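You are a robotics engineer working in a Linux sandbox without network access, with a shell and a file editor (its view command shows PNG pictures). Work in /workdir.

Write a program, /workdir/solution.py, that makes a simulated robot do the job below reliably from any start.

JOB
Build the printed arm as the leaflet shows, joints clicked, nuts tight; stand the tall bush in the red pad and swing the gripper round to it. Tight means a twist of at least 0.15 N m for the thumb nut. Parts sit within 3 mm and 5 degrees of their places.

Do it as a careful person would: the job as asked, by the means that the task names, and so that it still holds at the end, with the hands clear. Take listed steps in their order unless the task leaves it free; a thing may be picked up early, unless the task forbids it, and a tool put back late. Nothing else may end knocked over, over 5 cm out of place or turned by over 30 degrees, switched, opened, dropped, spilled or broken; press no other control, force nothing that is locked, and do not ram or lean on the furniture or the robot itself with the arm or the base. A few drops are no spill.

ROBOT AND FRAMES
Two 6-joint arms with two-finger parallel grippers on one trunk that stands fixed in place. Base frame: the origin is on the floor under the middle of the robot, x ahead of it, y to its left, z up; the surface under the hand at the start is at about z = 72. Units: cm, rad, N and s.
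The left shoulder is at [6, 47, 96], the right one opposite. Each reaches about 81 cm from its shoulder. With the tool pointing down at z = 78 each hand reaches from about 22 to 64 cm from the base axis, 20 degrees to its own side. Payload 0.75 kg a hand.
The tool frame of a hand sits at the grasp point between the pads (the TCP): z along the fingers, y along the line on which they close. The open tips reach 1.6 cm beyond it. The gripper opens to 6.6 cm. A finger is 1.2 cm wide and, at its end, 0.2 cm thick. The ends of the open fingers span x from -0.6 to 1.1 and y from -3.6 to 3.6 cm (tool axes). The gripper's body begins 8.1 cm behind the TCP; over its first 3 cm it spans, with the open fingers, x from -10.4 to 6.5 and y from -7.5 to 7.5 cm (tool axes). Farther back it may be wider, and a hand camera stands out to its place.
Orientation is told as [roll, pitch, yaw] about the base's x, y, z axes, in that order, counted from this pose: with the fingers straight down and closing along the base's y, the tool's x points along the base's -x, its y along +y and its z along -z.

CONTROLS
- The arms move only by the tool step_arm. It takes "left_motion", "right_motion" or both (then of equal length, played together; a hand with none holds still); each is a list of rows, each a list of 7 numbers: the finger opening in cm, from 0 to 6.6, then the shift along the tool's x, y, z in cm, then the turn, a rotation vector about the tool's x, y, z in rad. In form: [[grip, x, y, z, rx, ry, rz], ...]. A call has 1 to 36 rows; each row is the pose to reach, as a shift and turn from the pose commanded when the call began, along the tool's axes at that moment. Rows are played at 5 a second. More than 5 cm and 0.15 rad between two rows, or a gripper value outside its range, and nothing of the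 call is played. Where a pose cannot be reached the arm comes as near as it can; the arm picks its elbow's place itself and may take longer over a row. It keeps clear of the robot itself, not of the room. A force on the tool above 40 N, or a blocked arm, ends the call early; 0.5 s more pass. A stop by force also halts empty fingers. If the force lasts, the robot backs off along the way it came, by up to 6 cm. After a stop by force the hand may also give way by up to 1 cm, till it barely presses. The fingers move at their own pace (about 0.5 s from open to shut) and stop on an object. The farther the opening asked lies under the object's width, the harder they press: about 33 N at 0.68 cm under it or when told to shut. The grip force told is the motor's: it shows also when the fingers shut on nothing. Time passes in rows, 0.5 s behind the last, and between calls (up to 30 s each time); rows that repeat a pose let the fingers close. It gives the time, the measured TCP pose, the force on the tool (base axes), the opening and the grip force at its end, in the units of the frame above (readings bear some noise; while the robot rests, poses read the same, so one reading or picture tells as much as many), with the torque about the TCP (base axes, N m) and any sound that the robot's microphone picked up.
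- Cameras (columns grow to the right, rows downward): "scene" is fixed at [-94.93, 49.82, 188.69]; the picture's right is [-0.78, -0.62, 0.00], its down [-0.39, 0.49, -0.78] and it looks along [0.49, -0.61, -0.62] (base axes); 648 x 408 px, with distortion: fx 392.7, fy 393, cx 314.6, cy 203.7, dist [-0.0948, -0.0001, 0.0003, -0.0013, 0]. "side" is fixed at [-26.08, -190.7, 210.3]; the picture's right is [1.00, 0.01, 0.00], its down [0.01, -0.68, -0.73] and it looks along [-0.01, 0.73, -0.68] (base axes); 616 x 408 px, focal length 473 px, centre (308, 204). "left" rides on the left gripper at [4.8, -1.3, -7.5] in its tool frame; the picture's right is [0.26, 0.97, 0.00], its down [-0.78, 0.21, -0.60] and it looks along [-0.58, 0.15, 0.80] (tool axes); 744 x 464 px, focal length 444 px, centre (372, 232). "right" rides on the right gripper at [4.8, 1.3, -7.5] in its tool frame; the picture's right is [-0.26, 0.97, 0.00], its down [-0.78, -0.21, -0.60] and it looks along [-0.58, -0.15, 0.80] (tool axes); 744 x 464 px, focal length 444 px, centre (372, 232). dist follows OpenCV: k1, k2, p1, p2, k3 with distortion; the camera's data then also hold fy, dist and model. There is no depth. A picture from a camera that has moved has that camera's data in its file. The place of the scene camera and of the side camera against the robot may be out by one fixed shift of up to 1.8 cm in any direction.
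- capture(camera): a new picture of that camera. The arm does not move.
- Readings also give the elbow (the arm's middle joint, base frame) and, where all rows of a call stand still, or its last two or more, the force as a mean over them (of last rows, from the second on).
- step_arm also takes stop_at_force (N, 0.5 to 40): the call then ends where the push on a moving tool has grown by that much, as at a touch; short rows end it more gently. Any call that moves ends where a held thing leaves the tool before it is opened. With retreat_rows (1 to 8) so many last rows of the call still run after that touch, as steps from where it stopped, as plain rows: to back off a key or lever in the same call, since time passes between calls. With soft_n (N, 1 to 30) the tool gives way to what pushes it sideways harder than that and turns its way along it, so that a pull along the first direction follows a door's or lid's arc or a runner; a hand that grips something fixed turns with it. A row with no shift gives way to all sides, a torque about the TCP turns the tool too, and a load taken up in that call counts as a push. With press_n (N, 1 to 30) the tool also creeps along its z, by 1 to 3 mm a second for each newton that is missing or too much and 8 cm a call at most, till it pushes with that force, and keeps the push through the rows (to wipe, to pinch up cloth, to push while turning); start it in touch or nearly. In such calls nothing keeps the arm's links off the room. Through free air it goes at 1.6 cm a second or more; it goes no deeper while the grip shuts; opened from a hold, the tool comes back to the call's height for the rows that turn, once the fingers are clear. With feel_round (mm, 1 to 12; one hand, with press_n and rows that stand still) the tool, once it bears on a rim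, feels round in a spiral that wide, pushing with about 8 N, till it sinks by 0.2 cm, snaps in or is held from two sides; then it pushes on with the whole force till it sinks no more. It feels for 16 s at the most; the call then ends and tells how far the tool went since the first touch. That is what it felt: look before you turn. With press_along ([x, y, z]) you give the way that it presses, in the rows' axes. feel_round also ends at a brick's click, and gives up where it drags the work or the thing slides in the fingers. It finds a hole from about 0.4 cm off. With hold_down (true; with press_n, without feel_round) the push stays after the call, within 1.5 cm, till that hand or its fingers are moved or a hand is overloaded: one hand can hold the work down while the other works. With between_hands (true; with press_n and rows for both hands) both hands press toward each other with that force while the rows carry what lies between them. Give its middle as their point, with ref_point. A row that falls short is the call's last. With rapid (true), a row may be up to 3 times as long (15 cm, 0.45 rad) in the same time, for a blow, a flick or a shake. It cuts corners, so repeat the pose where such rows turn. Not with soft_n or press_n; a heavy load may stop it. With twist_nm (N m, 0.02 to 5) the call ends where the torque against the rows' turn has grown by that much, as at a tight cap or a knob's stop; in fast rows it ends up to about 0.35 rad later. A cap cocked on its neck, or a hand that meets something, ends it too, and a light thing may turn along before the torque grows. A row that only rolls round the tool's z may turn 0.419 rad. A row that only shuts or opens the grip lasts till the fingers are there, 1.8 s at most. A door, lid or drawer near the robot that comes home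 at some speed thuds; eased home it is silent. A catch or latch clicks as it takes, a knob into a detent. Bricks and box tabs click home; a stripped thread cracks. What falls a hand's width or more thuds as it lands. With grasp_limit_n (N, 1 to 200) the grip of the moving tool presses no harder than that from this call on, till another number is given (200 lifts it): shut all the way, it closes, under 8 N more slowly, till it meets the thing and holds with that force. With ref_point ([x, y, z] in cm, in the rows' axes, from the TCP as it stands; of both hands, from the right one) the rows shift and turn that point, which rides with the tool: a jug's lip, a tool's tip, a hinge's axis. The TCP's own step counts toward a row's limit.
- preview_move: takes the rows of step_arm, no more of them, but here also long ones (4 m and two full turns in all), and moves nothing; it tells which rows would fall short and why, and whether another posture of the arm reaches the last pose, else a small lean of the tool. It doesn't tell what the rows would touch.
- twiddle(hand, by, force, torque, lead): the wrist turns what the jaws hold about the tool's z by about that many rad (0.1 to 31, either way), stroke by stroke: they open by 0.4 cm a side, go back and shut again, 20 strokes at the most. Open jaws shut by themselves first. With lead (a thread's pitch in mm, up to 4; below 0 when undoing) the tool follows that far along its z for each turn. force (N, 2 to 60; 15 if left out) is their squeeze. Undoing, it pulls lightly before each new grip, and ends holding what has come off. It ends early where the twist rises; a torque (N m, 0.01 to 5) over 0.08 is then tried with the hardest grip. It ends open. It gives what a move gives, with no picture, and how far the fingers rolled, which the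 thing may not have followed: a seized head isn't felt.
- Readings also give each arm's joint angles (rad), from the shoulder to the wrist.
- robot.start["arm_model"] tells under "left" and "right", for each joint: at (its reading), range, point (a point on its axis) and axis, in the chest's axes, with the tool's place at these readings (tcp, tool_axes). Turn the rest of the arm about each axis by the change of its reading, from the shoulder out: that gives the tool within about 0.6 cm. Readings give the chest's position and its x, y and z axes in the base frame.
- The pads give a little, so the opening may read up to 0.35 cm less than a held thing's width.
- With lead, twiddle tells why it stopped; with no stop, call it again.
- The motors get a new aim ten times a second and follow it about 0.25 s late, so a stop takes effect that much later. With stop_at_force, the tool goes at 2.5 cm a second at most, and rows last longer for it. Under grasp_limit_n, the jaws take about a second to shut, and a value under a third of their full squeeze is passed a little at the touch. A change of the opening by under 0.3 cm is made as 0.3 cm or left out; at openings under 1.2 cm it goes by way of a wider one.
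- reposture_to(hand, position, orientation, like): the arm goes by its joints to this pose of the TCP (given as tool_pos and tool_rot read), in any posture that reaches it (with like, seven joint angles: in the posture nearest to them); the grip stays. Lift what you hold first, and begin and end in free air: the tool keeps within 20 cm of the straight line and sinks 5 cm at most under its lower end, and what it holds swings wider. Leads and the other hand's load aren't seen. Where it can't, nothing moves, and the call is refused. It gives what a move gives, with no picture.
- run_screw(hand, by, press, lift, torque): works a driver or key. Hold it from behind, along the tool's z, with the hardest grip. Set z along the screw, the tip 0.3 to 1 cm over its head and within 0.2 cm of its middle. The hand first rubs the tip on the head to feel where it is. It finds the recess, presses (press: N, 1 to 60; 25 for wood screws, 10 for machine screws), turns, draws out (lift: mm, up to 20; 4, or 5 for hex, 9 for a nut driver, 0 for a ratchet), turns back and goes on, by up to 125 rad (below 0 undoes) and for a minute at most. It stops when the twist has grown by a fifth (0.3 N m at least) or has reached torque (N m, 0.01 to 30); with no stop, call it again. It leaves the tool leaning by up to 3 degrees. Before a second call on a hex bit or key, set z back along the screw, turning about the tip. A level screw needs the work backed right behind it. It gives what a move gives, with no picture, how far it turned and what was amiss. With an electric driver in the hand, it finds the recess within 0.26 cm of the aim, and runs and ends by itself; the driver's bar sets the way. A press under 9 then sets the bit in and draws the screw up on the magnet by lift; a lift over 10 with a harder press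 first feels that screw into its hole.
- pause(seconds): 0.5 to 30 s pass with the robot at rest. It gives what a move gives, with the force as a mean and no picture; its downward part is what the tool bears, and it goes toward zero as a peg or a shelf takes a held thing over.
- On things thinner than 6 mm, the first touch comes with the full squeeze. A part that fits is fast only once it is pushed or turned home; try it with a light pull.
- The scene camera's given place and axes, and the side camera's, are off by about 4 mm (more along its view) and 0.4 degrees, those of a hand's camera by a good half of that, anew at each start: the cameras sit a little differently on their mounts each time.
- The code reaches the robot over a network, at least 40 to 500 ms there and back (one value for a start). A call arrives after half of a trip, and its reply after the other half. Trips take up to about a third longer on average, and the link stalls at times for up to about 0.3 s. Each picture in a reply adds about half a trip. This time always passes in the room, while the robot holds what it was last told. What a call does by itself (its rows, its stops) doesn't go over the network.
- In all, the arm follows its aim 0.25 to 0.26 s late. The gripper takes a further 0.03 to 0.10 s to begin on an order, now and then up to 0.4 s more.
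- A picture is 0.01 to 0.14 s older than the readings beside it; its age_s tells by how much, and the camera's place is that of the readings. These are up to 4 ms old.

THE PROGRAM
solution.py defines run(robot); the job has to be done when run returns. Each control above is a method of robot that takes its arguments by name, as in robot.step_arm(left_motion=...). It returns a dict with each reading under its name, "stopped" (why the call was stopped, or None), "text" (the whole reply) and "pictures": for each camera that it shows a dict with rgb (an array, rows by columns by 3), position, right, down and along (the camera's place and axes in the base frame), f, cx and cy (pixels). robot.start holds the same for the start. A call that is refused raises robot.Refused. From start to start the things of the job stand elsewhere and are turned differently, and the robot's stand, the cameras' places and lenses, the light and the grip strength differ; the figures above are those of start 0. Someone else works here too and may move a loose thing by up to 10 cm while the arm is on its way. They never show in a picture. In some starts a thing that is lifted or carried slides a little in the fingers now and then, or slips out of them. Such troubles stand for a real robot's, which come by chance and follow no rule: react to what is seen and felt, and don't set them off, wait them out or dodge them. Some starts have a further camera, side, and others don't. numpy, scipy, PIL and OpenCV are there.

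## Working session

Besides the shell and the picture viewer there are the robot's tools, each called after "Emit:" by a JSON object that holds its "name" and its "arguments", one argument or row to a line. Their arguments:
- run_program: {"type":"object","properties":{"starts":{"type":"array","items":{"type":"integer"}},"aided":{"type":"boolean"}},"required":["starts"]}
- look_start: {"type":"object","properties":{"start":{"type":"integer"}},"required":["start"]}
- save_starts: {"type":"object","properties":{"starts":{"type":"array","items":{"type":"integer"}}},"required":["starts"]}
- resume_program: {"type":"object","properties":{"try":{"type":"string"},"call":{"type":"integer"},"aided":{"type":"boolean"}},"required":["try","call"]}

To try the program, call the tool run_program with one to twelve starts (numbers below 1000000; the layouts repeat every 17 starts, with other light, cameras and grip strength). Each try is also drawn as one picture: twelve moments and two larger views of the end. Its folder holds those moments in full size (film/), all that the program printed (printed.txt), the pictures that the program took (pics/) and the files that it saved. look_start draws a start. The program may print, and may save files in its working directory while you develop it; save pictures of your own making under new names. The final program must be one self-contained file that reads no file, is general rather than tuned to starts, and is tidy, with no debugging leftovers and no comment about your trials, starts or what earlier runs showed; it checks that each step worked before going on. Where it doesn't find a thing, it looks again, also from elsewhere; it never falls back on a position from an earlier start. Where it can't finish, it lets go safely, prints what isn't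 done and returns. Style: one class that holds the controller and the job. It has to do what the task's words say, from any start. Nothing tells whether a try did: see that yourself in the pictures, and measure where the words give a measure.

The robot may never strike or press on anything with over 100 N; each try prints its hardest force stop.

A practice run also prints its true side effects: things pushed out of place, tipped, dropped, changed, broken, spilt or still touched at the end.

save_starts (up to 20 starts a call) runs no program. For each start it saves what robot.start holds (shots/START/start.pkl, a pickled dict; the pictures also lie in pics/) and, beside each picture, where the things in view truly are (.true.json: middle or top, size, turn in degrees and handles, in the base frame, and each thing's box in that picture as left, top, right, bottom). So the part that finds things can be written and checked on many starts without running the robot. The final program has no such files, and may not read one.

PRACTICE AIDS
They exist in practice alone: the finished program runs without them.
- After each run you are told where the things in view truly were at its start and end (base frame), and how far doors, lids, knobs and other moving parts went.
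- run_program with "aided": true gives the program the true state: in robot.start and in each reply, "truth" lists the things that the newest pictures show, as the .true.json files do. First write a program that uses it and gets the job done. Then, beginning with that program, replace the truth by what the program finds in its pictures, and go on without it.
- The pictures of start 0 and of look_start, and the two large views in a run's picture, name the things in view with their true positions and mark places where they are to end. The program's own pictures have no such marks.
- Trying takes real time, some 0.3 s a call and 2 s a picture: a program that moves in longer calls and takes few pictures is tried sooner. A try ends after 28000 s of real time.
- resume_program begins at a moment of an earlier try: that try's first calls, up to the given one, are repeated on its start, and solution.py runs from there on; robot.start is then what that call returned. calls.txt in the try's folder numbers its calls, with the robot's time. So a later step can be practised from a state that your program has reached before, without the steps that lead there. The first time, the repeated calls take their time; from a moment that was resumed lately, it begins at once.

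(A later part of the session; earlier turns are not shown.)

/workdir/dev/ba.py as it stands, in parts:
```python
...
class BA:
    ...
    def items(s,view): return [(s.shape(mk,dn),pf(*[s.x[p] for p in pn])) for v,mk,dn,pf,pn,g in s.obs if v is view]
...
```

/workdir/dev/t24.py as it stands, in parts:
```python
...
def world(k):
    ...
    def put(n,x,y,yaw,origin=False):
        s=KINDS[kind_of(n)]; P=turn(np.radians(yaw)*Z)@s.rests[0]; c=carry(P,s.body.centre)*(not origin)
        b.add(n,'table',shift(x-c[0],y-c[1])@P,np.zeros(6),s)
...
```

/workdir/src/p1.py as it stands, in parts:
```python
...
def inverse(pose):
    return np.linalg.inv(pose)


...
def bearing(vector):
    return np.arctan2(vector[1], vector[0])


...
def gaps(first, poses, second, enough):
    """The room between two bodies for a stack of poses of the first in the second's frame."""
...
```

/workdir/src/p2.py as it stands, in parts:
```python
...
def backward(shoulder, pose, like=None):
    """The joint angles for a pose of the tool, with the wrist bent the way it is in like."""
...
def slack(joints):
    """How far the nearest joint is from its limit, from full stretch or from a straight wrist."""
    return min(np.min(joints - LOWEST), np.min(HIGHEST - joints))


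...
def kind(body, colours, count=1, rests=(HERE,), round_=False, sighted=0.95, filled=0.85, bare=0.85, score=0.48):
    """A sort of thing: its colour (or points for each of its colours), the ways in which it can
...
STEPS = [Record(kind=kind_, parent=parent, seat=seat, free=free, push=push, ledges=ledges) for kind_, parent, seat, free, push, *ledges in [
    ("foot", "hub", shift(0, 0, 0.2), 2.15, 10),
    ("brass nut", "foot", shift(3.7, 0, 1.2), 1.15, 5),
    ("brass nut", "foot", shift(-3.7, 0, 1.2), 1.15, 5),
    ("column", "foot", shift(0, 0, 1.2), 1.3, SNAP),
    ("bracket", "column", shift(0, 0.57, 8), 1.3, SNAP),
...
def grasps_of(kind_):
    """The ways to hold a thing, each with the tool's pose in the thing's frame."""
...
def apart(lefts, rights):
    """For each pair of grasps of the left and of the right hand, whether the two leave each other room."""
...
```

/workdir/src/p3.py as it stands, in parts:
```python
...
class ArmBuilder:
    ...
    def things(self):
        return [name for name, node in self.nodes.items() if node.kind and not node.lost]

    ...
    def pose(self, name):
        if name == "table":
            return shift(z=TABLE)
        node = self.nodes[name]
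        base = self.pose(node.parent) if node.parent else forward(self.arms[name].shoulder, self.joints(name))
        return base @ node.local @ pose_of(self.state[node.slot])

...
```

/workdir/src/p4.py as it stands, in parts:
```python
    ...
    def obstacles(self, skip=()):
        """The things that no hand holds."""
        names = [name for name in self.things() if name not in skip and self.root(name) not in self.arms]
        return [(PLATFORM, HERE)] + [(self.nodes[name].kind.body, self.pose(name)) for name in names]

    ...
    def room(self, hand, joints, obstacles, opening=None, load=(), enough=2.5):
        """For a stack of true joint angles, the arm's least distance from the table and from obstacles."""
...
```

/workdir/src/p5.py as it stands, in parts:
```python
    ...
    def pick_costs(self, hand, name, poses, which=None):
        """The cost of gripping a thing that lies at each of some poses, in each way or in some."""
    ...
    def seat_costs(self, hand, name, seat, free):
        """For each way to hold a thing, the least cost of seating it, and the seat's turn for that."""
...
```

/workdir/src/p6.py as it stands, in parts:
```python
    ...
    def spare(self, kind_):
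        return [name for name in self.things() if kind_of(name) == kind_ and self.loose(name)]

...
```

```bash
cd /workdir; cat src/p6.py
```

```text
    # -------------------------------------------------------------- putting things in place

    def miss(self, task):
        """The twist from a seat to its thing."""
        return twist_of(inverse(task.seat) @ self.between(task.parent, task.name))

    def tool_for(self, task, height):
        """The tool's pose that brings a held thing to a height above its seat."""
        return self.pose(task.parent) @ task.seat @ shift(z=height) @ self.between(task.name, task.hand)

    def watch(self, task, hands=None):
        for hand in hands or task.eyes:
            view = self.snap(hand)
            if self.borne(task.parent):
                self.find_hub(view)
            self.study(view, [task.parent, task.name])

    def post(self, task, name, *others):
        """Brings the other hand's camera to where it best sees how a thing stands to others."""
        pose = self.outlook(OTHER[task.hand], name, others)
        task.eyes = [task.hand]
        if pose is not None:
            self.travel(OTHER[task.hand], pose, OPEN, insist=False)
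            task.eyes.append(OTHER[task.hand])
            self.watch(task, task.eyes[1:])

    def lower(self, task, height, patience=4):
        axis = -(self.pose(task.parent) @ task.seat)[:3, 2]
        return self.advance(task.hand, self.tool_for(task, 0), self.between(task.hand, task.name)[:3, 3], axis, height, patience)

    def jostle(self, task, amount=1.0):
        """Takes in that a touch may have turned the hub and shifted a thing in the jaws."""
        self.swivel(0, 0.02 * amount)
        if self.nodes[task.name].parent == task.hand:
            pinch = self.between(task.name, task.hand) @ shift(*PINCH)
            self.shake(task.name, pinch, amount * np.array([0.05, 0.02, 0.05, 0.01, 0.03, 0.01]))

    def press(self, task, most, force=2):
        """Pushes a held thing toward its seat, harder each time that it stalls."""
        up = (self.pose(task.parent) @ task.seat)[:3, 2]
        for _ in range(30):
            height = self.miss(task)[2]
            reply = self.bear(task.hand, self.tool_for(task, height - 0.3), -force * up, self.pose(task.name)[:3, 3])
            self.trace2(task, "bear %d" % force, reply)
            if height - self.miss(task)[2] < 0.06:
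                force += 3 if force < 5 else 5
            if force > most or self.snaps or reply["stopped"]:
                break
        self.jostle(task)
        self.watch(task)
        self.trace2(task, "looked")
        self.bear(task.hand, self.pose(task.hand), 0 * Z, self.pose(task.name)[:3, 3], 0.3)

    def slide_in(self, task, height, way):
        """Gets a held thing into a gap with sharp edges: sets it down short of the gap, leaning
        forward, and slides it till its leading edge is caught and the rest follows."""
        seat = self.pose(task.parent) @ task.seat
        leaning = Record(**vars(task))
        if self.miss(task)[2] < height + 0.3:
            self.glide(task.hand, self.tool_for(task, height + 0.6))
        leaning.seat = shift(*task.seat[:3, 3] + height * Z - 0.17 * way) @ turn(0.07 * np.cross(Z, way)) @ shift(z=-height)
        self.lower(leaning, height + 0.45)
        self.watch(task)
        self.trace2(task, "leaning")
        self.lower(leaning, height - 0.2, patience=2)
        leaning.seat = shift(*0.25 * way) @ leaning.seat
        for force in np.arange(0, 6, 0.6):
            miss = self.miss(task)
            self.trace2(task, "slide %.1f" % force)
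            if miss[2] < height - 0.35 or miss[:3] @ way > 0.3:
                break
            self.bear(task.hand, self.tool_for(leaning, miss[2] - 0.3), seat[:3, :3] @ (force * way - 3 * Z), self.pose(task.name)[:3, 3])
        self.jostle(task)
        self.watch(task)
        self.trace2(task, "looked")
        self.bear(task.hand, self.pose(task.hand), 0 * Z, self.pose(task.name)[:3, 3], 0.3)
        return self.miss(task)[2] < height - 0.25

    def trace2(self, *values):
        pass

    def bring(self, task):
        """Carries a held thing to just above its seat."""
        hover = self.tool_for(task, task.free + HOVER)
        self.make_way(task.hand, [hover, self.tool_for(task, 0)])
        self.travel(task.hand, hover)
        self.check_hold(task.hand, task.name)

    def insert(self, task):
        """Carries a held thing to its seat and pushes it home; False if it doesn't get there."""
        self.bring(task)
        self.post(task, task.name, task.parent)
        self.snaps = 0
        for _ in range(6):
            self.lower(task, task.free + 0.7)
            self.watch(task)
            self.trace2(task, "above")
            if all(any(self.slide_in(task, *ledge) for _ in range(4)) for ledge in task.ledges):
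                self.lower(task, 0.3 if task.ledges else max(0.1, task.free - 0.5))
                self.trace2(task, "lowered")
                self.press(task, min(10, task.push))
            if self.miss(task)[2] < task.free - 0.35:
                if task.push > 10 and not self.snaps:
                    self.press(task, task.push, 10)
                if self.snaps or self.miss(task)[2] < (0.1 if task.push == SNAP else 0.3) or "nut" in task.kind:
                    return True
            self.glide(task.hand, self.tool_for(task, task.free + 1.3))
        return False

    def upright(self, name):
        """A thing's pose in the table's frame, if it came to rest there."""
        pose = self.between("table", name)
        return shift(*pose[:2, 3]) @ turn(bearing(pose[:3, 0]) * Z) @ self.nodes[name].kind.rests[0]

    def release(self, task):
        """Lets go of a thing at its seat and draws the hand back."""
        hand = task.hand
        self.attach(task.name, task.parent)
        self.grip(hand, min(OPEN, self.arms[hand].opening + 0.6))
        self.loosen(task.name, [0.05, 0.05, 0.1, 0.02, 0.02, 0.02])
        if task.parent == "table":
            self.loosen(task.name, [0.1, 0.1, 0.2, 0.1, 0.1, 0.03])
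            self.learn("table", task.name, self.upright(task.name), np.diag([0, 0, 1, 1, 1, 0] / ON_TABLE ** 2))
        self.glide(hand, self.pose(hand) @ shift(z=-4))
        self.watch(task)
        self.trace2(task, "released")

    # -------------------------------------------------------------- nuts

    def strokes_for(self, name, point):
        """The hand, its tilt and the azimuths with which a nut at a point gets the longest stroke."""
        obstacles, ways = self.obstacles([name]), []
        for hand, tilt in product(self.arms, np.radians([22, 30, 38, 46, 54])):
            azimuths = bearing(point - self.arms[hand].shoulder) + np.radians(np.arange(72, -73, -6))
            costs = self.ease(hand, [pinching(point, azimuth, tilt) for azimuth in azimuths], NUT_OPENING, obstacles, least=0.27, spare=0.12)
            for span in np.split(np.arange(len(costs)), np.flatnonzero(costs == np.inf)):
                span = span[costs[span] < np.inf]
                ways.append((len(span) - 6 * tilt, hand, tilt, azimuths[span]))
        _, hand, tilt, azimuths = max(ways, key=lambda way: way[0])
        if len(azimuths) < 5:
            raise RuntimeError(f"no room to turn the {name}")
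        return hand, tilt, azimuths

    def sweep(self, hand, poses, rest, force=None, pace=1.0, grip=None):
        """Turns the tool through poses, with the joints' friction allowed for; gives the torque against that."""
        joints, point = self.joints(hand), carry(poses[0], PINCH)
        path = [backward(self.arms[hand].shoulder, pose, joints) for pose in poses]
        corners = [self.reading_for(hand, angles) + rest + FRICTION * np.clip((angles - before) / 0.01, -1, 1)
                   + (0 if force is None else self.strain(hand, angles, force, point)) for before, angles in zip([joints] + path, path)]
        reply = self.follow(hand, corners, pace, grip, touching=force is not None, rapid=pace > 1)
        return np.dot(reply[hand + "_moment"], poses[-1][:3, 2]) / poses[-1][2, 2]

    def stroke(self, task, path, rest, stage):
        """Turns a gripped nut along a path, stage by stage, while the hand leans the hub on its stop.

        Gives the twist after each stage, the poses that were gone through, and how far the hub turned.
        """
        hand, twists = task.hand, []
        lever = np.cross(Z, (self.pose(task.name) - self.pose("hub"))[:3, 3])
        lean, start = LEAN * lever / (lever @ lever) - Z, carry(self.pose(hand), PINCH)
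        for end in range(stage, len(path), stage):
            twists.append(self.sweep(hand, path[end - stage:end + 1], rest, lean, 1.8))
            slid = (carry(self.pose(hand), PINCH) - start) @ unit(lever)
            if abs(slid) > DRAG:
                break
        self.arms[hand].rest = rest
        self.bear(hand, self.pose(hand), 0 * Z, self.pose(task.name)[:3, 3], 1.0)
        self.trace2(task, "end %s slid %.1f" % (np.round(twists, 2), 10 * slid))
        return twists, end, slid / norm(lever) * (abs(slid) > DRAG)

    def tighten(self, task):
        """Turns a nut down till two strokes running meet the twist of a tight nut, or well past its seat."""
        name, node = task.name, self.nodes[task.name]
        hand, tilt, azimuths = self.strokes_for(name, (self.pose(task.parent) @ task.seat)[:3, 3])
        arm, astray, free, firm, beyond = self.arms[hand], True, [], 0, 0.0
        task.hand, task.eyes = hand, [hand]
        self.put(name, task.parent, task.seat @ shift(z=self.miss(task)[2]), [0.02, 0.02, 0.05, 0.01, 0.01, 0.01])

        def poses():
            return [pinching(self.pose(name)[:3, 3], azimuth, tilt) for azimuth in azimuths]

        self.trace2(task, "strokes %s %.0f %s" % (hand, np.degrees(tilt), np.degrees(azimuths[[0, -1]])))
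        self.make_way(hand, poses())
        for count in range(int(30 * PI / np.ptp(azimuths))):
            if astray:
                self.travel(hand, shift(z=2.5) @ poses()[0], NUT_OPENING)
                self.watch(task)
                self.advance(hand, poses()[0], PINCH, -Z)
                rest = arm.rest
            elif count % 4 == 0 or free:
                self.watch(task)
            height, end = self.miss(task)[2], 0
            self.grip(hand, 0)
            if abs(arm.opening - 2.07) < 0.2:
                staged = bool(free) or height < 0.17
                twists, end, dragged = self.stroke(task, poses(), rest, 3 if staged else len(azimuths) - 1)
                if staged and len(free) < 3:
                    free.append(np.mean(twists))
                firm = firm + 1 if height < 0.08 and (dragged < 0 or np.mean(twists) > np.mean(free) + TWIST) else 0
                sunk = PITCH * (azimuths[0] - azimuths[end]) / 2 / PI
                beyond = beyond + sunk if height < 0.04 else 0
                node.local = node.local @ shift(z=-np.clip(height, 0, sunk))
                self.loosen(name, [0, 0, 0.01, 0, 0, 0])
                if dragged:
                    self.swivel(dragged, 0.4 * dragged)
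                    self.watch(task)
            else:
                self.swivel(0, 0.1)
            self.jostle(task, 0.5)
            if firm == 2 or beyond > 1.5 * PITCH:
                self.grip(hand, NUT_OPENING)
                self.glide(hand, shift(z=3) @ self.pose(hand))
                self.loosen(name, [0, 0, 0.1, 0, 0, 0])
                self.watch(task)
                self.trace2(task, "looked")
                return self.miss(task)[2] < 0.12
            self.sweep(hand, poses()[end::-1], rest, None, 1.8, NUT_OPENING)
            rest = (rest + arm.rest) / 2
            off = carry(self.pose(hand), PINCH) - carry(poses()[0], PINCH)
            astray = norm(off) > 0.35 or not end
            self.trace2(task, "back %s firm %d" % ((10 * off).round(1), firm))
            if astray:
                self.glide(hand, shift(z=2) @ self.pose(hand))
        return False

    # -------------------------------------------------------------- swinging the arm

    def swung(self, angle, pose):
        """A pose, turned about the hub's axis."""
        return self.pose("hub") @ turn(angle * Z) @ inverse(self.pose("hub")) @ pose

    def swing(self, to_go, sight, tolerance):
        """Turns the hub by the column till no angle is left to go; sight is what the other camera watches."""
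        grasps, column, obstacles = grasps_of("column"), self.pose("column"), self.obstacles(["column"])
        fixed = self.obstacles([name for name in self.things() if self.borne(name)])
        tools = np.array([column @ grasp.pose for grasp in grasps])
        costs = {hand: self.ease_at_work(hand, tools, 5.0, obstacles, tools @ shift(z=-APPROACH)) + [9 * (grasp.width < 2) for grasp in grasps]
                 + sum(self.ease(hand, self.swung(share * to_go(), tools), 5.0, fixed, 0.5) for share in (0.5, 1.05)) for hand in self.arms}
        hand = min(costs, key=lambda hand: costs[hand].min())
        if costs[hand].min() == np.inf:
            raise RuntimeError("no way to turn the hub")
        grasp = grasps[np.argmin(costs[hand])]
        task = Record(hand=hand, name="column", parent="foot", seat=self.between("foot", "column"), eyes=[hand])
        self.trace2(task, "swing %s %.1f w%.1f t%.0f go %.1f" % (hand, costs[hand].min(), grasp.width, np.degrees(grasp.tilt), np.degrees(to_go())))
        self.travel(OTHER[hand], parked(OTHER[hand]))
        self.travel(hand, column @ grasp.pose @ shift(z=-APPROACH), 5.0)
        self.watch(task)
        self.close_on(hand, "column", grasp)
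        for _ in range(12):
            if abs(to_go()) < 0.3 and len(task.eyes) == 1 and sight:
                self.post(task, *sight)
            if abs(to_go()) < tolerance:
                break
            angle, before, rest = to_go() - np.clip(to_go() / 5, -0.15, 0.15) * (abs(to_go()) > 0.1), self.pose(hand), self.arms[hand].rest
            self.glide(hand, self.swung(angle, before)) if abs(angle) < 0.1 else self.sweep(
                hand, [self.swung(share, before) for share in np.linspace(0, angle, 9)], rest, None, 0.5)
            turned = twist_of(self.pose(hand) @ inverse(before))[5]
            self.swivel(turned, 0.015 + 0.05 * abs(turned))
            self.watch(task)
            self.trace2(task, "swung %.1f %.1f go %.1f" % tuple(np.degrees([angle, turned, to_go()])))
        self.grip(hand, 5.0)
        self.glide(hand, self.pose(hand) @ shift(z=-APPROACH))
        self.swivel(0, 0.015)
        self.watch(task)
        self.trace2(task, "swing left %.1f" % np.degrees(to_go()))

    def bush_angle(self):
        """How far the hub has to turn to bring the middle of the gripper to the bush."""
        middle = np.mean([carry(self.between("hub", name), [0, -5.5, 0.6]) for name in ("finger 1", "finger 2")], 0)
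        return wrap(bearing(self.between("hub", "bush")[:3, 3]) - bearing(middle))

    # -------------------------------------------------------------- the job

    def spare(self, kind_):
        return [name for name in self.things() if kind_of(name) == kind_ and self.loose(name)]

    def plan(self, step):
        """The best way toward a step: straight to the seat, to a spot on the table from which that
        can be done, or through the other hand."""
        names, grasps = self.spare(step.kind), grasps_of(step.kind)
        seating, turns = {}, {}
        for hand in self.arms:
            seating[hand], turns[hand] = self.seat_costs(hand, names[0], self.pose(step.parent) @ step.seat, step.free)
        picking = {(hand, name): self.pick_costs(hand, name, [self.pose(name)])[0] for hand, name in product(self.arms, names)}
        costs = {(hand, name): cost + seating[hand] for (hand, name), cost in picking.items()}
        hand, name = min(costs, key=lambda key: costs[key].min())
        best = Record(cost=costs[hand, name].min(), name=name, holds=[(hand, np.argmin(costs[hand, name]), None)])
        if best.cost > min(cost.min() for cost in picking.values()) + min(cost.min() for cost in seating.values()) + REGRASP:
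            name = min(picking, key=lambda key: picking[key].min())[1]
            best = min(best, self.plan_aside(name, seating), key=lambda way: way.cost)
        for giver, passes in product(self.arms, (1, 2)) if best.cost == np.inf else ():
            best = min(best, self.plan_passing(name, giver, passes, picking[giver, name], seating), key=lambda way: way.cost)
        if best.cost == np.inf:
            raise RuntimeError(f"no way to hold the {step.kind}")
        best.hand, n, _ = best.holds[-1]
        best.holds = [(hand, grasps[n], pose) for hand, n, pose in best.holds]
        return Record(**{**vars(step), "seat": step.seat @ turns[best.hand][n], **vars(best)})

    def meeting(self, name, grasps):
        """The cost and the best pose of a thing for both hands to hold it at once."""
        left, right = grasps["left"].pose, grasps["right"].pose
        across = unit(right[:3, 2] - left[:3, 2])
        ahead = unit(np.cross(across, np.cross(left[:3, 2] + 0.01 * left[:3, 0], across)))
        inward = inverse(frame(ahead, across, np.cross(ahead, across), (left[:3, 3] + right[:3, 3]) / 2))
        poses = np.array([shift(x, 0, z) @ turn(yaw * Z) @ turn(pitch * Y) @ inward
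                          for (x, z), yaw, pitch in product(((33, 84), (36, 92), (40, 100)), (-0.5, 0, 0.5), np.arange(-3, 3.2, 0.45))])
        body, obstacles = self.nodes[name].kind.body, self.obstacles([name])
        costs = sum(self.ease(hand, poses @ grasp.pose @ shift(z=-back), OPEN, obstacles, spare=0.15) / 2
                    for hand, grasp in grasps.items() for back in (0, APPROACH)) + 0.05 * (poses[:, 2, 3] - 84)
        costs[np.min([gaps(body, inverse(place) @ poses, other, 3) for other, place in obstacles], 0) < 2.5] = np.inf
        return costs.min(), poses[np.argmin(costs)]

    def plan_passing(self, name, giver, passes, picking, seating):
        """The best way to pass a thing once or twice between the hands on its way to its seat."""
        grasps, hands = grasps_of(kind_of(name)), [giver, OTHER[giver], giver][:passes + 1]
        stages = [picking, np.array([0.5 * grasp.cost for grasp in grasps])][:passes] + [seating[hands[-1]]]
        choices = [thin(np.argsort(costs)[:np.sum(costs < np.inf)], 40) for costs in stages]
        total, best = sum(np.ix_(*[costs[which] for costs, which in zip(stages, choices)])), Record(cost=np.inf)
        for n in range(passes if total.size else 0):
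            pair = [[grasps[m] for m in which] for which in choices[n:n + 2]]
            free = apart(*pair) if hands[n] == "left" else apart(*pair[::-1]).T
            total = total + np.where(free, 0, np.inf).reshape([1] * n + list(free.shape) + [1] * (passes - n - 1))
        for flat in thin(np.argsort(total, None)[:min(60, np.sum(total < np.inf))], 12):
            chosen = [which[n] for which, n in zip(choices, np.unravel_index(flat, total.shape))]
            meetings = [self.meeting(name, {hands[m]: grasps[chosen[m]] for m in (n, n + 1)}) for n in range(passes)]
            cost = total.flat[flat] + sum(cost + REGRASP for cost, _ in meetings)
            if cost < best.cost:
                best = Record(cost=cost, name=name, holds=list(zip(hands, chosen, [None] + [pose for _, pose in meetings])))
        return best

    def free_spots(self, name):
        """Poses on the table at which a thing lies well clear of all others."""
        sort, obstacles = self.nodes[name].kind, self.obstacles([name])
        middle = shift(*-sort.body.centre * [1, 1, 0]) @ sort.rests[0]
        yaws = [0] if sort.round else np.arange(12) * PI / 6
        poses = np.array([shift(x, y, TABLE) @ turn(yaw * Z) @ middle for x, y, yaw in product(range(30, 51, 5), range(-28, 22, 6), yaws)])
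        room = np.min([gaps(sort.body, inverse(place) @ poses, body, 3) for body, place in obstacles], 0)
        return poses[room > 2.5]

    def plan_aside(self, name, seating):
        """The best way to move a thing to a spot from which it can be taken to its seat."""
        spots = self.free_spots(name)
        onward, best = np.full(len(spots), np.inf), Record(cost=np.inf)
        for hand, costs in seating.items():
            which = [n for n in np.argsort(costs)[:12:2] if costs[n] < np.inf]
            onward = np.minimum(onward, np.min(self.pick_costs(hand, name, spots, which) + costs[which], 1, initial=np.inf))
        for hand in self.arms:
            picking = self.pick_costs(hand, name, [self.pose(name)])[0]
            which, good = np.argsort(picking)[:12], np.argsort(onward)[:60]
            costs = self.pick_costs(hand, name, spots[good], which) + picking[which] + onward[good, None]
            if costs.min(initial=np.inf) < best.cost:
                spot, n = np.unravel_index(np.argmin(costs), costs.shape)
                best = Record(cost=costs.min(), name=name, holds=[(hand, which[n], None)], parent="table",
                              seat=shift(z=-TABLE) @ spots[good[spot]], free=0.3, push=2)
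        return best

    def lay(self, task):
        """Carries a held thing to a spot on the table and leaves it there."""
        task.eyes, self.snaps = [task.hand], 0
        self.bring(task)
        self.lower(task, 0.1, patience=2)
        self.press(task, task.push)
        self.release(task)

    def fetch(self, step):
        """Takes up a part for a step and carries it on: to its seat, or to a better spot on the table."""
        self.survey([name for name in NAMES if kind_of(name) == step.kind])
        task = self.plan(step)
        self.trace2(task, "plan %s to %s %.1f %s" % (task.name, task.parent, task.cost, " ".join("%s w%.1f t%.0f r%.0f %s" % (h, g.width, np.degrees(g.tilt), g.roll, "" if p is None else p[:3, 3].round()) for h, g, p in task.holds)))
        for hand, task.grasp, pose in task.holds:
            self.pick(hand, task.name, task.grasp) if pose is None else self.take_over(hand, task.name, task.grasp, pose)
        self.trace2(task, "picked")
        return task

    def mount(self, step):
        if step.kind == "forearm" and self.hub_angle() < -0.05:
            self.swing(lambda: -self.hub_angle(), (), 0.03)
        for _ in range(6):
            try:
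                task = self.fetch(step)
                if task.parent != "table":
                    if not self.insert(task):
                        raise RuntimeError(f"the {step.kind} doesn't go on")
                    break
                self.lay(task)
            except Setback as setback:
                self.trace3(setback)
                if self.held("left") or self.held("right"):
                    raise
        else:
            raise RuntimeError(f"the {step.kind} couldn't be picked up")
        self.release(task)
        if "nut" in step.kind and not self.tighten(task):
            raise RuntimeError(f"the {step.kind} isn't tight")
```

```bash
cd /workdir; cat dev/harness.py dev/main.py dev/t24b.py dev/t36.py dev/off.py dev/lg.sh; cat dev/t24.py | head -70
```

```text
# ---------------------------------------------------------------- dev harness
import pickle, time, os, json, traceback
np.set_printoptions(linewidth=200, suppress=True, precision=2)
class Proxy:
    def __init__(s, robot): s.r=robot; s.n=0; s.t=0; s.start=robot.start; s.Refused=robot.Refused; s.b=None; s.truth=None
    def __getattr__(s, name):
        f=getattr(s.r,name)
        def call(**k):
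            s.n+=1; r=f(**k); s.t=r.get('t',s.t)
            if r.get('truth'): s.truth=r['truth']
            extra=[l for l in r['text'].split('\n') if l and not l.startswith(('left_','right_','t:','chest','left joints','right joints','stops so far'))]
            if extra and (name!='capture' or 'heard' in r['text']): s.b.log('   !',name,' | '.join(extra)[:300],[k for k in r if not k.startswith(('left','right')) and k not in('t','text','pictures','stopped','truth','chest position','chest axes')])
            return r
        return call
def overlay(view,results,S=1):
    im=cv2.resize(np.clip(view.rgb,0,255).astype(np.uint8)[:,:,::-1].copy(),None,fx=S,fy=S,interpolation=cv2.INTER_CUBIC)
    for name,r in results:
        if r is None: continue
        px,n,_=edge_terms(view,r.pose,r.edges); o,w=match(view,px,n,1.0)
        for p,ww in zip(px,w): cv2.circle(im,tuple(np.round(((p+.5)*S-.5)*16).astype(int)),14,(255,0,255) if ww>.25 else (0,255,255),-1,cv2.LINE_AA,4)
        cv2.putText(im,'%s %.2f'%(name,r.score),tuple((np.clip(px.mean(0),[0,12],[650,460])*S).astype(int)),0,0.5,(0,0,255),1,cv2.LINE_AA)
    return im
_view_of=view_of
def view_of(p):
    v=_view_of(p); v.rgb=np.asarray(p['rgb']); v.res=[]; return v
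class Dev(ArmBuilder):
    def log(s,*a):
        with open('log.txt','a') as f: print('%d %.0f'%(s.robot.n,s.robot.t),*a,file=f)
    def report(s,view,name,r):
        if r is not None and (not name.endswith('?') or r.taken): view.res.append((name,r))
    def snap(s,hand):
        s.flush(); v=super().snap(hand); v.n=s.robot.n; s.last=v; return v
    def flush(s):
        v=getattr(s,'last',None); s.last=None
        if v is not None and v.res:
            os.makedirs('ov',exist_ok=True); cv2.imwrite('ov/%04d.jpg'%v.n,overlay(v,v.res,2),[1,88])
            with open('fits.txt','a') as f: print(v.n,v.hand,'; '.join('%s %.2f n%d sc%.1f su%.1f'%(n,r.score,len(r.edges),r.scatter,r.surprise) for n,r in v.res),file=f)
    def save(s,tag=''):
        s.flush(); d={k:v for k,v in s.__dict__.items() if k not in('robot','last')}
        d['nodes']={n:Record(**{**v.__dict__,'kind':bool(v.kind)}) for n,v in s.nodes.items()}
        d['arms']={n:Record(**{**a.__dict__,'view':Record(centre=a.view.centre,focus=a.view.focus,size=a.view.size)}) for n,a in s.arms.items()}
        os.makedirs('ck',exist_ok=True); pickle.dump(d,open('ck/%d.pkl'%s.robot.n,'wb')); s.log('CHECKPOINT',tag)
def dev_builder(robot):
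    P=Proxy(robot); cfg=open('/workdir/dev/resume.txt').read().split()
    if cfg and robot.start.get('t',1)>0:
        b=Dev.__new__(Dev); b.__dict__.update(pickle.load(open('/workdir/runs/%s/ck/%s.pkl'%tuple(cfg[:2]),'rb'))); b.robot=P; P.n=int(cfg[1])
        for n,v in b.nodes.items(): v.kind=KINDS[kind_of(n)] if v.kind else None
        b.resumed=True
    else: b=Dev(P); b.resumed=False
    P.b=b
    return b
def _play(s,hand,poses,grip=None,touching=False,**o):
    before=s.arms[hand].joints; r=ArmBuilder.play(s,hand,poses,grip,touching,**o)
    with open('leads.txt','a') as f: print(json.dumps([s.robot.n,hand,bool(touching),len(s.load(hand)),len(poses),list(s.arms[hand].joints),list(s.arms[hand].joints-before),list(s.lead(hand)),list(s.arms[hand].rest)]),file=f)
    return r
Dev.play=_play
def _trace(s,hand,left,side): s.log('     adv %.1f'%(left*10),side*10,'rest',(s.arms[hand].rest*1000).round(0))
Dev.trace=_trace

def _tru(b,near):
    t=min(b.robot.truth,key=lambda t:norm(np.subtract(t['centre'],near))) if b.robot.truth else None
    return '' if not t else '%s y%s t%s'%(t['centre'],t.get('yaw'),t.get('tilt'))
def _trace2(s,task,tag,r=None):
    extra=''
    if r: extra='F %s'%np.round(r[task.hand+'_force'])
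    elif tag in('above','looked','released','leaning'): extra='sd %s hub %.1f %s'%((np.sqrt(np.diag(s.doubt_between(task.parent,task.name)))*[10,10,10,57,57,57]).round(1),np.degrees(twist_of(inverse(HUB_START)@s.between('stand','hub'))[5]),_tru(s,carry(s.pose(task.name),s.nodes[task.name].kind.body.centre)))
    if tag=='picked': extra='open %.2f inhand %s'%(s.arms[task.hand].opening,(twist_of(task.grasp.pose@s.between(task.hand,task.name))*[10,10,10,57,57,57]).round(1))
    if tag.startswith('back'): extra=_tru(s,s.pose(task.name)[:3,3])
    m='' if tag.startswith(('plan','picked')) else (s.miss(task)*[10,10,10,57,57,57]).round(1)
    s.log(' ',tag,m,extra)
    if tag in('picked','released'): s.task=task; s.phase=tag; s.save(tag+' '+task.name)
Dev.trace2=_trace2
def peek(b,task):
    # look at a held thing from below
    hand=OTHER[task.hand]; p=b.pose(task.name)[:3,3]; radial=bearing(p-b.arms[hand].shoulder)
    tools=[b.facing(hand,p,r,pointing(radial+sw,t,0),150) for sw in np.linspace(-1.2,1.2,9) for r in(16,20) for t in(1.5,1.3,1.7)]
    c=b.ease(hand,tools,least=2.2)
    for n in np.argsort(c)[:8]:
        if c[n]<np.inf and b.room(hand,np.array([backward(b.arms[hand].shoulder,tools[n])]),b.other_arm(hand),OPEN,enough=4.5)[0]>3:
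            b.travel(hand,tools[n],OPEN,insist=False); b.look(hand,[task.name]); b.log('PEEK',b.robot.n); b.travel(hand,parked(hand)); return
def _bring(s,task):
    r=ArmBuilder.bring(s,task)
    if task.name in('cap',) and task.parent!='table' and PEEK: peek(s,task)
    return r
PEEK=True
Dev.bring=_bring

def _trace3(s,e): s.log('  SETBACK',e)
Dev.trace3=_trace3
def run(robot):
    b=dev_builder(robot); t0=time.time()
    cfg=dict(l.split('=') for l in open('/workdir/dev/cfg.txt').read().split())
    try:
        if not b.resumed: b.survey(NAMES,True); b.done=0; b.phase=None; b.save('survey')
        b.snaps=0
        if not hasattr(b,'done'): b.done=1; b.phase=None
        if b.phase=='picked' and b.task.parent=='table': b.lay(b.task)
        elif b.phase and b.task.parent!='table':
            task=b.task
            if b.phase=='picked':
                assert b.insert(task); b.release(task)
            if 'nut' in task.name: assert b.tighten(task)
            b.done+=1
        while b.done<int(cfg.get('till',16)):
            if b.done not in eval(cfg.get('skip','()')): b.mount(STEPS[b.done])
            b.done+=1; b.phase=None; b.save('step %d real %.0f'%(b.done,time.time()-t0))
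        if b.done==16: b.swing(b.bush_angle,('bush','finger 1','finger 2'),0.01); [b.travel(h,parked(h)) for h in b.arms]
    except Exception: b.log(traceback.format_exc()[-900:])
    b.flush()
from t24 import *
only=[a for a in sys.argv[1:] if not a.isdigit()]
for k in map(int,[a for a in sys.argv[1:] if a.isdigit()]):
    b=world(k); out=[]; t=time.time()
    for s in STEPS:
        if not b.spare(s.kind): continue
        txt=s.kind+':'; name=b.spare(s.kind)[0]
        if not only or s.kind in only:
          try:
            for i in range(3):
                T=b.plan(s); name=T.name; txt+=' %.1f'%T.cost+''.join('%s(w%.1f t%d r%d%s)'%(h[0],g.width,np.degrees(g.tilt),g.roll,'' if p is None else ' @%d'%p[2,3]) for h,g,p in T.holds)
                if T.parent!='table': break
                txt+='->[%.0f %.0f %.0f]'%(*T.seat[:2,3],np.degrees(bearing(T.seat[:3,0]))); b.put(name,'table',T.seat,np.zeros(6))
          except RuntimeError as e: txt+=' FAIL'
          if 'nut' in s.kind:
            try: h,tl,az=b.strokes_for(name,(b.pose(s.parent)@s.seat)[:3,3]); txt+=' {%s t%d %d..%d}'%(h[0],np.degrees(tl),*np.degrees(az[[0,-1]]))
            except RuntimeError: txt+=' {NONE}'
          out.append(txt)
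        b.put(name,s.parent,s.seat,np.zeros(6))
    print(k,'%.0fs'%(time.time()-t),' | '.join(out))
from t24 import *
b=world(0)
for s in STEPS[:5]: b.put(b.spare(s.kind)[0],s.parent,s.seat,np.zeros(6))
s=STEPS[5]; G=grasps_of('motor'); S=b.pose('bracket')@s.seat; obs=b.obstacles(['motor'])
print(len(G))
for g in G:
    if g.width<3.5 and g.tilt<0.5:
        T=S@g.pose; q=backward(b.arms['left'].shoulder,T)
        print(g.pose[:3,2].round(2),g.roll>0,'slack %.2f'%slack(q),q.round(1),[b.room('left',np.array([backward(b.arms['left'].shoulder,P)]),obs,3.84).round(2)[0] for P in(T,T@shift(z=-1.3),shift(z=5.7)@T)]) if g.pose[0,2]>0 else None
# offline replay helpers
import sys,json,pickle,glob,time,cv2,numpy as np
sys.path.insert(0,'/workdir')
exec(compile(''.join(open('/workdir/src/p%d.py'%i).read() for i in range(1,10) if glob.glob('/workdir/src/p%d.py'%i)),'sol','exec'))
np.set_printoptions(linewidth=200,suppress=True,precision=2)
def loadpic(p):
    c=json.load(open(p[:-4]+'.json')); c['rgb']=cv2.imread(p)[:,:,::-1].copy(); return c
class Fake:
    def __init__(s,start): s.start=start; s.next=None
    def capture(s,camera): return {'pictures':{camera:s.next}}
def overlay(view,results,S=1):
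    im=cv2.resize(np.clip(view.smooth,0,255).astype(np.uint8)[:,:,::-1].copy(),None,fx=S,fy=S,interpolation=cv2.INTER_CUBIC)
    for name,r in results:
        if r is None: continue
        px,n,_=edge_terms(view,r.pose,r.edges); o,w=match(view,px,n,1.0)
        for p,ww in zip(px,w): cv2.circle(im,tuple(np.round(((p+.5)*S-.5)*16).astype(int)),12,(255,0,255) if ww>.25 else (0,255,255),-1,cv2.LINE_AA,4)
        cv2.putText(im,'%s %.2f'%(name,r.score),tuple((np.clip(px.mean(0),[0,12],[650,460])*S).astype(int)),0,0.45,(0,0,255),1,cv2.LINE_AA)
    return im
#!/bin/bash
# brief log of a run: lg.sh dir [from call] [to call]
awk -v a=${2:-0} -v b=${3:-99999} '($1+0>=a && $1+0<=b) || /Error/' runs/$1/log.txt | grep -v "adv \|  bear \|lowered\|  end \|  back \|CHECKPOINT [pr]\|^  File\|^    " | sed 's/sd \[[^]]*\] //; s/  */ /g' | cut -c1-${W:-150}
# planner feasibility on true layouts
from t22 import *
def world(k):
    st=pickle.load(open('/workdir/shots/%d/start.pkl'%k,'rb')); b=ArmBuilder(Fake(st)); T=truth(k); seen=[]
    hub=HUBS[k]
    def put(n,x,y,yaw,origin=False):
        s=KINDS[kind_of(n)]; P=turn(np.radians(yaw)*Z)@s.rests[0]; c=carry(P,s.body.centre)*(not origin)
        b.add(n,'table',shift(x-c[0],y-c[1])@P,np.zeros(6),s)
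    put('stand',*hub,-90,True); b.add('hub','stand',HUB_START,np.zeros(6),KINDS['hub']); put('leaflet',*LEAF.get(k,(hub[0]+14,-25,-92)),True)
    for n in NAMES:
        for t in T:
            if t['name']==TN.get(kind_of(n)) and not any(norm(np.subtract(t['centre'],c))<.5 for c in seen) and n not in b.nodes:
                seen.append(t['centre']); put(n,*t['centre'][:2],t['yaw'])
    return b
HUBS={k:(52.5,0.5) for k in range(17)}; HUBS.update({7:(57.5,.5),9:(57.5,.5),11:(57.5,.5),14:(52.5,-4.5),16:(52.5,-4.5)})
LEAF={7:(78,-19,-90),8:(66.8,-17,-101),9:(76.6,-17,-86),10:(67.3,-18.5,-86),11:(72.6,-22,-100),12:(67.3,-25,-94),13:(63.8,-22.5,-91),14:(64.9,-22.5,-93),15:(68.2,-28.6,-80),16:(67.2,-27,-100)}
if __name__=='__main__':
  for kd in HANDLES: print(kd,len(grasps_of(kd)),end='; ')
  for k in map(int,sys.argv[1:]):
    b=world(k); used=[]; out=[]; t=time.time()
    for kd,par,seat,free in [(s.kind,s.parent,s.seat,s.free) for s in STEPS]:
        ns=[n for n in b.things() if kind_of(n)==kd and n not in used]
        if not ns: continue
        n=ns[0]; used.append(n); S=b.pose(par)@seat; G=grasps_of(kd); s=kd+':'
        for h in('left','right'):
            pc=b.pick_costs(h,n,b.pose(n)); sc,_=b.seat_costs(h,n,S,free); i=np.argmin(pc+sc)
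            s+=' %s %.1f/%.1f/%.1f'%(h[0],pc.min(),sc.min(),(pc+sc)[i])+('(w%.1f t%d r%d)'%(G[i].width,np.degrees(G[i].tilt),G[i].roll) if (pc+sc)[i]<np.inf else '')
        out.append(s); b.put(n,par,seat,np.zeros(6))
    print('\n',k,'%.0fs'%(time.time()-t),' | '.join(out).replace('inf','-'))
```

```bash
cd /workdir/dev; cat > t37.py <<'E'
from t24 import *
b=world(0)
for s in STEPS[:5]: b.put(b.spare(s.kind)[0],s.parent,s.seat,np.zeros(6))
s=STEPS[5]; G=grasps_of('motor'); S=b.pose('bracket')@s.seat
print(len(G),sum(g.width>3.5 for g in G))
sc={h:b.seat_costs(h,'motor',S,s.free)[0] for h in b.arms}
pc={h:b.pick_costs(h,'motor',[b.pose('motor')])[0] for h in b.arms}
for h in b.arms: print(h,'seat',np.sum(sc[h]<np.inf),sc[h].min(),'pick',np.sum(pc[h]<np.inf),pc[h].min())
L=[G[n] for n in np.flatnonzero(sc['left']<np.inf)]; R=[G[n] for n in np.flatnonzero(pc['right']<np.inf)]
A=apart(L,R); print(A.shape,A.sum())
for g in L: print('L',g.pose[:3,2].round(2),g.pose[:3,1].round(2),g.roll)
for g in R: print('R',g.width,g.pose[:3,2].round(2),g.roll)
E
python t37.py
```

```text
242 82
left seat 8 1.4996709708627123 pick 0 inf
right seat 0 inf pick 0 inf
(8, 0) 0
L [ 1.  0. -0.] [-0.  0. -1.] 0
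L [ 1. -0. -0.] [-0. -0. -1.] 3.141592653589793
L [ 0.98 -0.17 -0.  ] [0. 0. 1.] 0
L [ 0.98 -0.17 -0.  ] [-0. -0. -1.] 3.141592653589793
L [ 0.96  0.   -0.27] [-0.27  0.   -0.96] 0
L [ 0.95  0.17 -0.26] [-0.27  0.   -0.96] 0
L [ 0.96 -0.   -0.27] [-0.27 -0.   -0.96] 3.141592653589793
L [ 0.95 -0.17 -0.26] [-0.27 -0.   -0.96] 3.141592653589793
```

```bash
cd /workdir/dev; cat >> t37.py <<'E'
P=b.pose('motor'); print(P); obs=b.obstacles(['motor'])
for g in G:
    if g.width>3.5 and g.roll==0:
        T=P@g.pose
        print(g.pose[:3,2].round(2),[( '%.2f'%slack(backward(b.arms[h].shoulder,T)), b.room(h,np.array([backward(b.arms[h].shoulder,T)]),obs,g.opening).round(2)[0]) for h in b.arms])
E
python t37.py | tail -48
```

```text
L [ 0.95 -0.17 -0.26] [-0.27 -0.   -0.96] 3.141592653589793
[[-0.5   0.87  0.02 41.94]
 [-0.87 -0.5  -0.01  8.77]
 [ 0.   -0.02  1.   73.88]
 [ 0.    0.    0.    1.  ]]
[ 0.39  0.   -0.92] [('0.20', np.float64(-1.42)), ('-0.26', np.float64(0.07))]
[ 0.38  0.17 -0.91] [('0.31', np.float64(-0.31)), ('-0.26', np.float64(0.51))]
[ 0.37  0.34 -0.87] [('0.29', np.float64(-0.09)), ('-0.27', np.float64(0.62))]
[ 0.34  0.47 -0.81] [('0.10', np.float64(-0.09)), ('-0.28', np.float64(0.78))]
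[ 0.39 -0.   -0.92] [('-0.08', np.float64(-1.04)), ('-0.26', np.float64(0.48))]
[ 0.38 -0.17 -0.91] [('-0.14', np.float64(-1.32)), ('-0.26', np.float64(0.54))]
[ 0.37 -0.34 -0.87] [('-0.18', np.float64(-1.79)), ('-0.27', np.float64(-0.34))]
[ 0.34 -0.47 -0.81] [('-0.30', np.float64(-1.92)), ('-0.29', np.float64(-0.98))]
[ 0.32 -0.57 -0.75] [('-0.32', np.float64(-1.94)), ('-0.31', np.float64(-0.89))]
[ 0.29 -0.67 -0.68] [('-0.34', np.float64(-2.17)), ('-0.33', np.float64(-1.07))]
[ 0.26 -0.74 -0.62] [('-0.36', np.float64(-2.13)), ('-0.34', np.float64(-1.34))]
[ 0.22 -0.82 -0.53] [('-0.38', np.float64(-2.4)), ('-0.37', np.float64(-1.96))]
[ 0.18 -0.88 -0.43] [('-0.40', np.float64(-2.89)), ('-0.40', np.float64(-2.13))]
[ 0.13 -0.94 -0.32] [('-0.44', np.float64(-3.96)), ('-0.43', np.float64(-2.09))]
[ 0.07 -0.98 -0.16] [('-0.57', np.float64(-3.76)), ('-0.48', np.float64(-0.82))]
[ 0.  0. -1.] [('0.17', np.float64(-2.37)), ('-0.24', np.float64(-1.03))]
[ 0.    0.17 -0.98] [('0.29', np.float64(-1.27)), ('-0.24', np.float64(0.22))]
[ 0. -0. -1.] [('0.09', np.float64(-1.56)), ('-0.24', np.float64(1.04))]
[ 0.   -0.17 -0.98] [('0.03', np.float64(-1.5)), ('-0.24', np.float64(0.67))]
[ 0.   -0.34 -0.94] [('-0.26', np.float64(-2.74)), ('-0.26', np.float64(-0.84))]
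[ 0.   -0.47 -0.88] [('-0.28', np.float64(-2.45)), ('-0.27', np.float64(-1.66))]
[ 0.   -0.57 -0.82] [('-0.30', np.float64(-2.22)), ('-0.29', np.float64(-1.63))]
[ 0.   -0.67 -0.74] [('-0.32', np.float64(-1.4)), ('-0.32', np.float64(-1.4))]
[ 0.   -0.74 -0.67] [('-0.34', np.float64(-2.4)), ('-0.34', np.float64(-1.44))]
[ 0.   -0.82 -0.57] [('-0.36', np.float64(-2.59)), ('-0.37', np.float64(-2.12))]
[ 0.   -0.88 -0.47] [('-0.39', np.float64(-2.71)), ('-0.40', np.float64(-2.63))]
[ 0.   -0.94 -0.34] [('-0.47', np.float64(-3.29)), ('-0.43', np.float64(-1.91))]
[ 0.   -0.98 -0.17] [('-0.59', np.float64(-3.97)), ('-0.48', np.float64(-0.99))]
[-0.39  0.   -0.92] [('0.01', np.float64(-1.9)), ('-0.02', np.float64(-1.9))]
[-0.38  0.17 -0.91] [('0.16', np.float64(-0.39)), ('-0.01', np.float64(-0.39))]
[-0.37  0.34 -0.87] [('0.26', np.float64(-0.09)), ('-0.05', np.float64(-0.09))]
[-0.34  0.47 -0.81] [('0.30', np.float64(-0.09)), ('-0.11', np.float64(-0.09))]
[-0.39 -0.   -0.92] [('0.05', np.float64(-0.61)), ('-0.02', np.float64(-0.11))]
[-0.38 -0.17 -0.91] [('-0.27', np.float64(-1.05)), ('-0.06', np.float64(-0.2))]
[-0.37 -0.34 -0.87] [('-0.28', np.float64(-0.21)), ('-0.17', np.float64(-0.87))]
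[-0.34 -0.47 -0.81] [('-0.30', np.float64(-0.28)), ('-0.31', np.float64(-1.53))]
[-0.32 -0.57 -0.75] [('-0.31', np.float64(-0.86)), ('-0.32', np.float64(-1.97))]
[-0.29 -0.67 -0.68] [('-0.33', np.float64(-1.14)), ('-0.34', np.float64(-2.6))]
[-0.26 -0.74 -0.62] [('-0.35', np.float64(-1.81)), ('-0.36', np.float64(-3.07))]
[-0.22 -0.82 -0.53] [('-0.37', np.float64(-2.8)), ('-0.39', np.float64(-3.75))]
[-0.18 -0.88 -0.43] [('-0.43', np.float64(-2.97)), ('-0.42', np.float64(-2.82))]
[-0.13 -0.94 -0.32] [('-0.52', np.float64(-3.91)), ('-0.45', np.float64(-1.7))]
[-0.07 -0.98 -0.16] [('-0.62', np.float64(-3.86)), ('-0.49', np.float64(-1.36))]
```

```bash
cd /workdir/dev; cat > t37.py <<'E'
from t24 import *
for k in [0,1,2,4,5,6,7,8,9,10,11,12,13,14,15,16]:
    b=world(k)
    for s in STEPS[:5]:
        if b.spare(s.kind): b.put(b.spare(s.kind)[0],s.parent,s.seat,np.zeros(6))
    if 'motor' not in b.nodes: print(k,'no motor'); continue
    P=b.pose('motor'); G=grasps_of('motor')
    near=sorted((round(float(gaps(b.nodes['motor'].kind.body,(inverse(b.pose(n))@P)[None],b.nodes[n].kind.body,6)[0]),1),n) for n in b.things() if n!='motor')[:3]
    pc={h:b.pick_costs(h,'motor',[P])[0] for h in b.arms}
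    print(k,P[:2,3],'back %.0f'%np.degrees(bearing(P[:3,1])),near,{h[0]:(int(np.sum(c<np.inf)),round(float(c.min()),1)) for h,c in pc.items()})
E
python t37.py
```

```text
0 [41.94  8.77] back -30 [(0.2, 'stand'), (6.0, 'black nut 1'), (6.0, 'black nut 2')] {'l': (0, inf), 'r': (0, inf)}
1 [41.61  5.88] back -13 [(0.2, 'stand'), (5.2, 'black nut 1'), (6.0, 'black nut 2')] {'l': (0, inf), 'r': (0, inf)}
2 [39.89  2.87] back -10 [(1.7, 'stand'), (6.0, 'black nut 1'), (6.0, 'black nut 2')] {'l': (0, inf), 'r': (0, inf)}
4 [39.74  6.93] back 24 [(1.8, 'stand'), (6.0, 'black nut 1'), (6.0, 'black nut 2')] {'l': (3, 2.8), 'r': (0, inf)}
5 [41.38  8.54] back -32 [(0.7, 'stand'), (6.0, 'black nut 1'), (6.0, 'black nut 2')] {'l': (0, inf), 'r': (0, inf)}
6 [42.18  1.24] back -32 [(0.0, 'stand'), (6.0, 'black nut 1'), (6.0, 'body')] {'l': (0, inf), 'r': (0, inf)}
7 [35.66  9.39] back 3 [(6.0, 'black nut 1'), (6.0, 'black nut 2'), (6.0, 'body')] {'l': (9, 2.5), 'r': (0, inf)}
8 [41.68  4.1 ] back 8 [(0.1, 'stand'), (4.3, 'clamp'), (6.0, 'black nut 1')] {'l': (0, inf), 'r': (0, inf)}
9 [39.77 12.82] back -6 [(3.2, 'clamp'), (4.7, 'black nut 2'), (6.0, 'black nut 1')] {'l': (7, 2.5), 'r': (0, inf)}
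10 [42.24  8.63] back 30 [(0.7, 'stand'), (6.0, 'body'), (6.0, 'bracket')] {'l': (0, inf), 'r': (0, inf)}
11 [37.6  10.49] back 11 [(6.0, 'black nut 1'), (6.0, 'black nut 2'), (6.0, 'body')] {'l': (10, 2.5), 'r': (0, inf)}
12 [41.66  0.54] back 18 [(0.2, 'stand'), (5.0, 'black nut 2'), (6.0, 'black nut 1')] {'l': (0, inf), 'r': (0, inf)}
13 [35.26  8.81] back 5 [(4.8, 'clamp'), (6.0, 'black nut 1'), (6.0, 'black nut 2')] {'l': (7, 2.5), 'r': (0, inf)}
14 [33.82  8.32] back -14 [(2.6, 'black nut 2'), (6.0, 'black nut 1'), (6.0, 'body')] {'l': (8, 2.5), 'r': (0, inf)}
15 [37.49 10.53] back 10 [(3.7, 'stand'), (6.0, 'body'), (6.0, 'bracket')] {'l': (7, 2.5), 'r': (0, inf)}
16 [36.06  9.17] back -2 [(5.1, 'black nut 2'), (5.7, 'stand'), (6.0, 'black nut 1')] {'l': (9, 2.5), 'r': (0, inf)}
```

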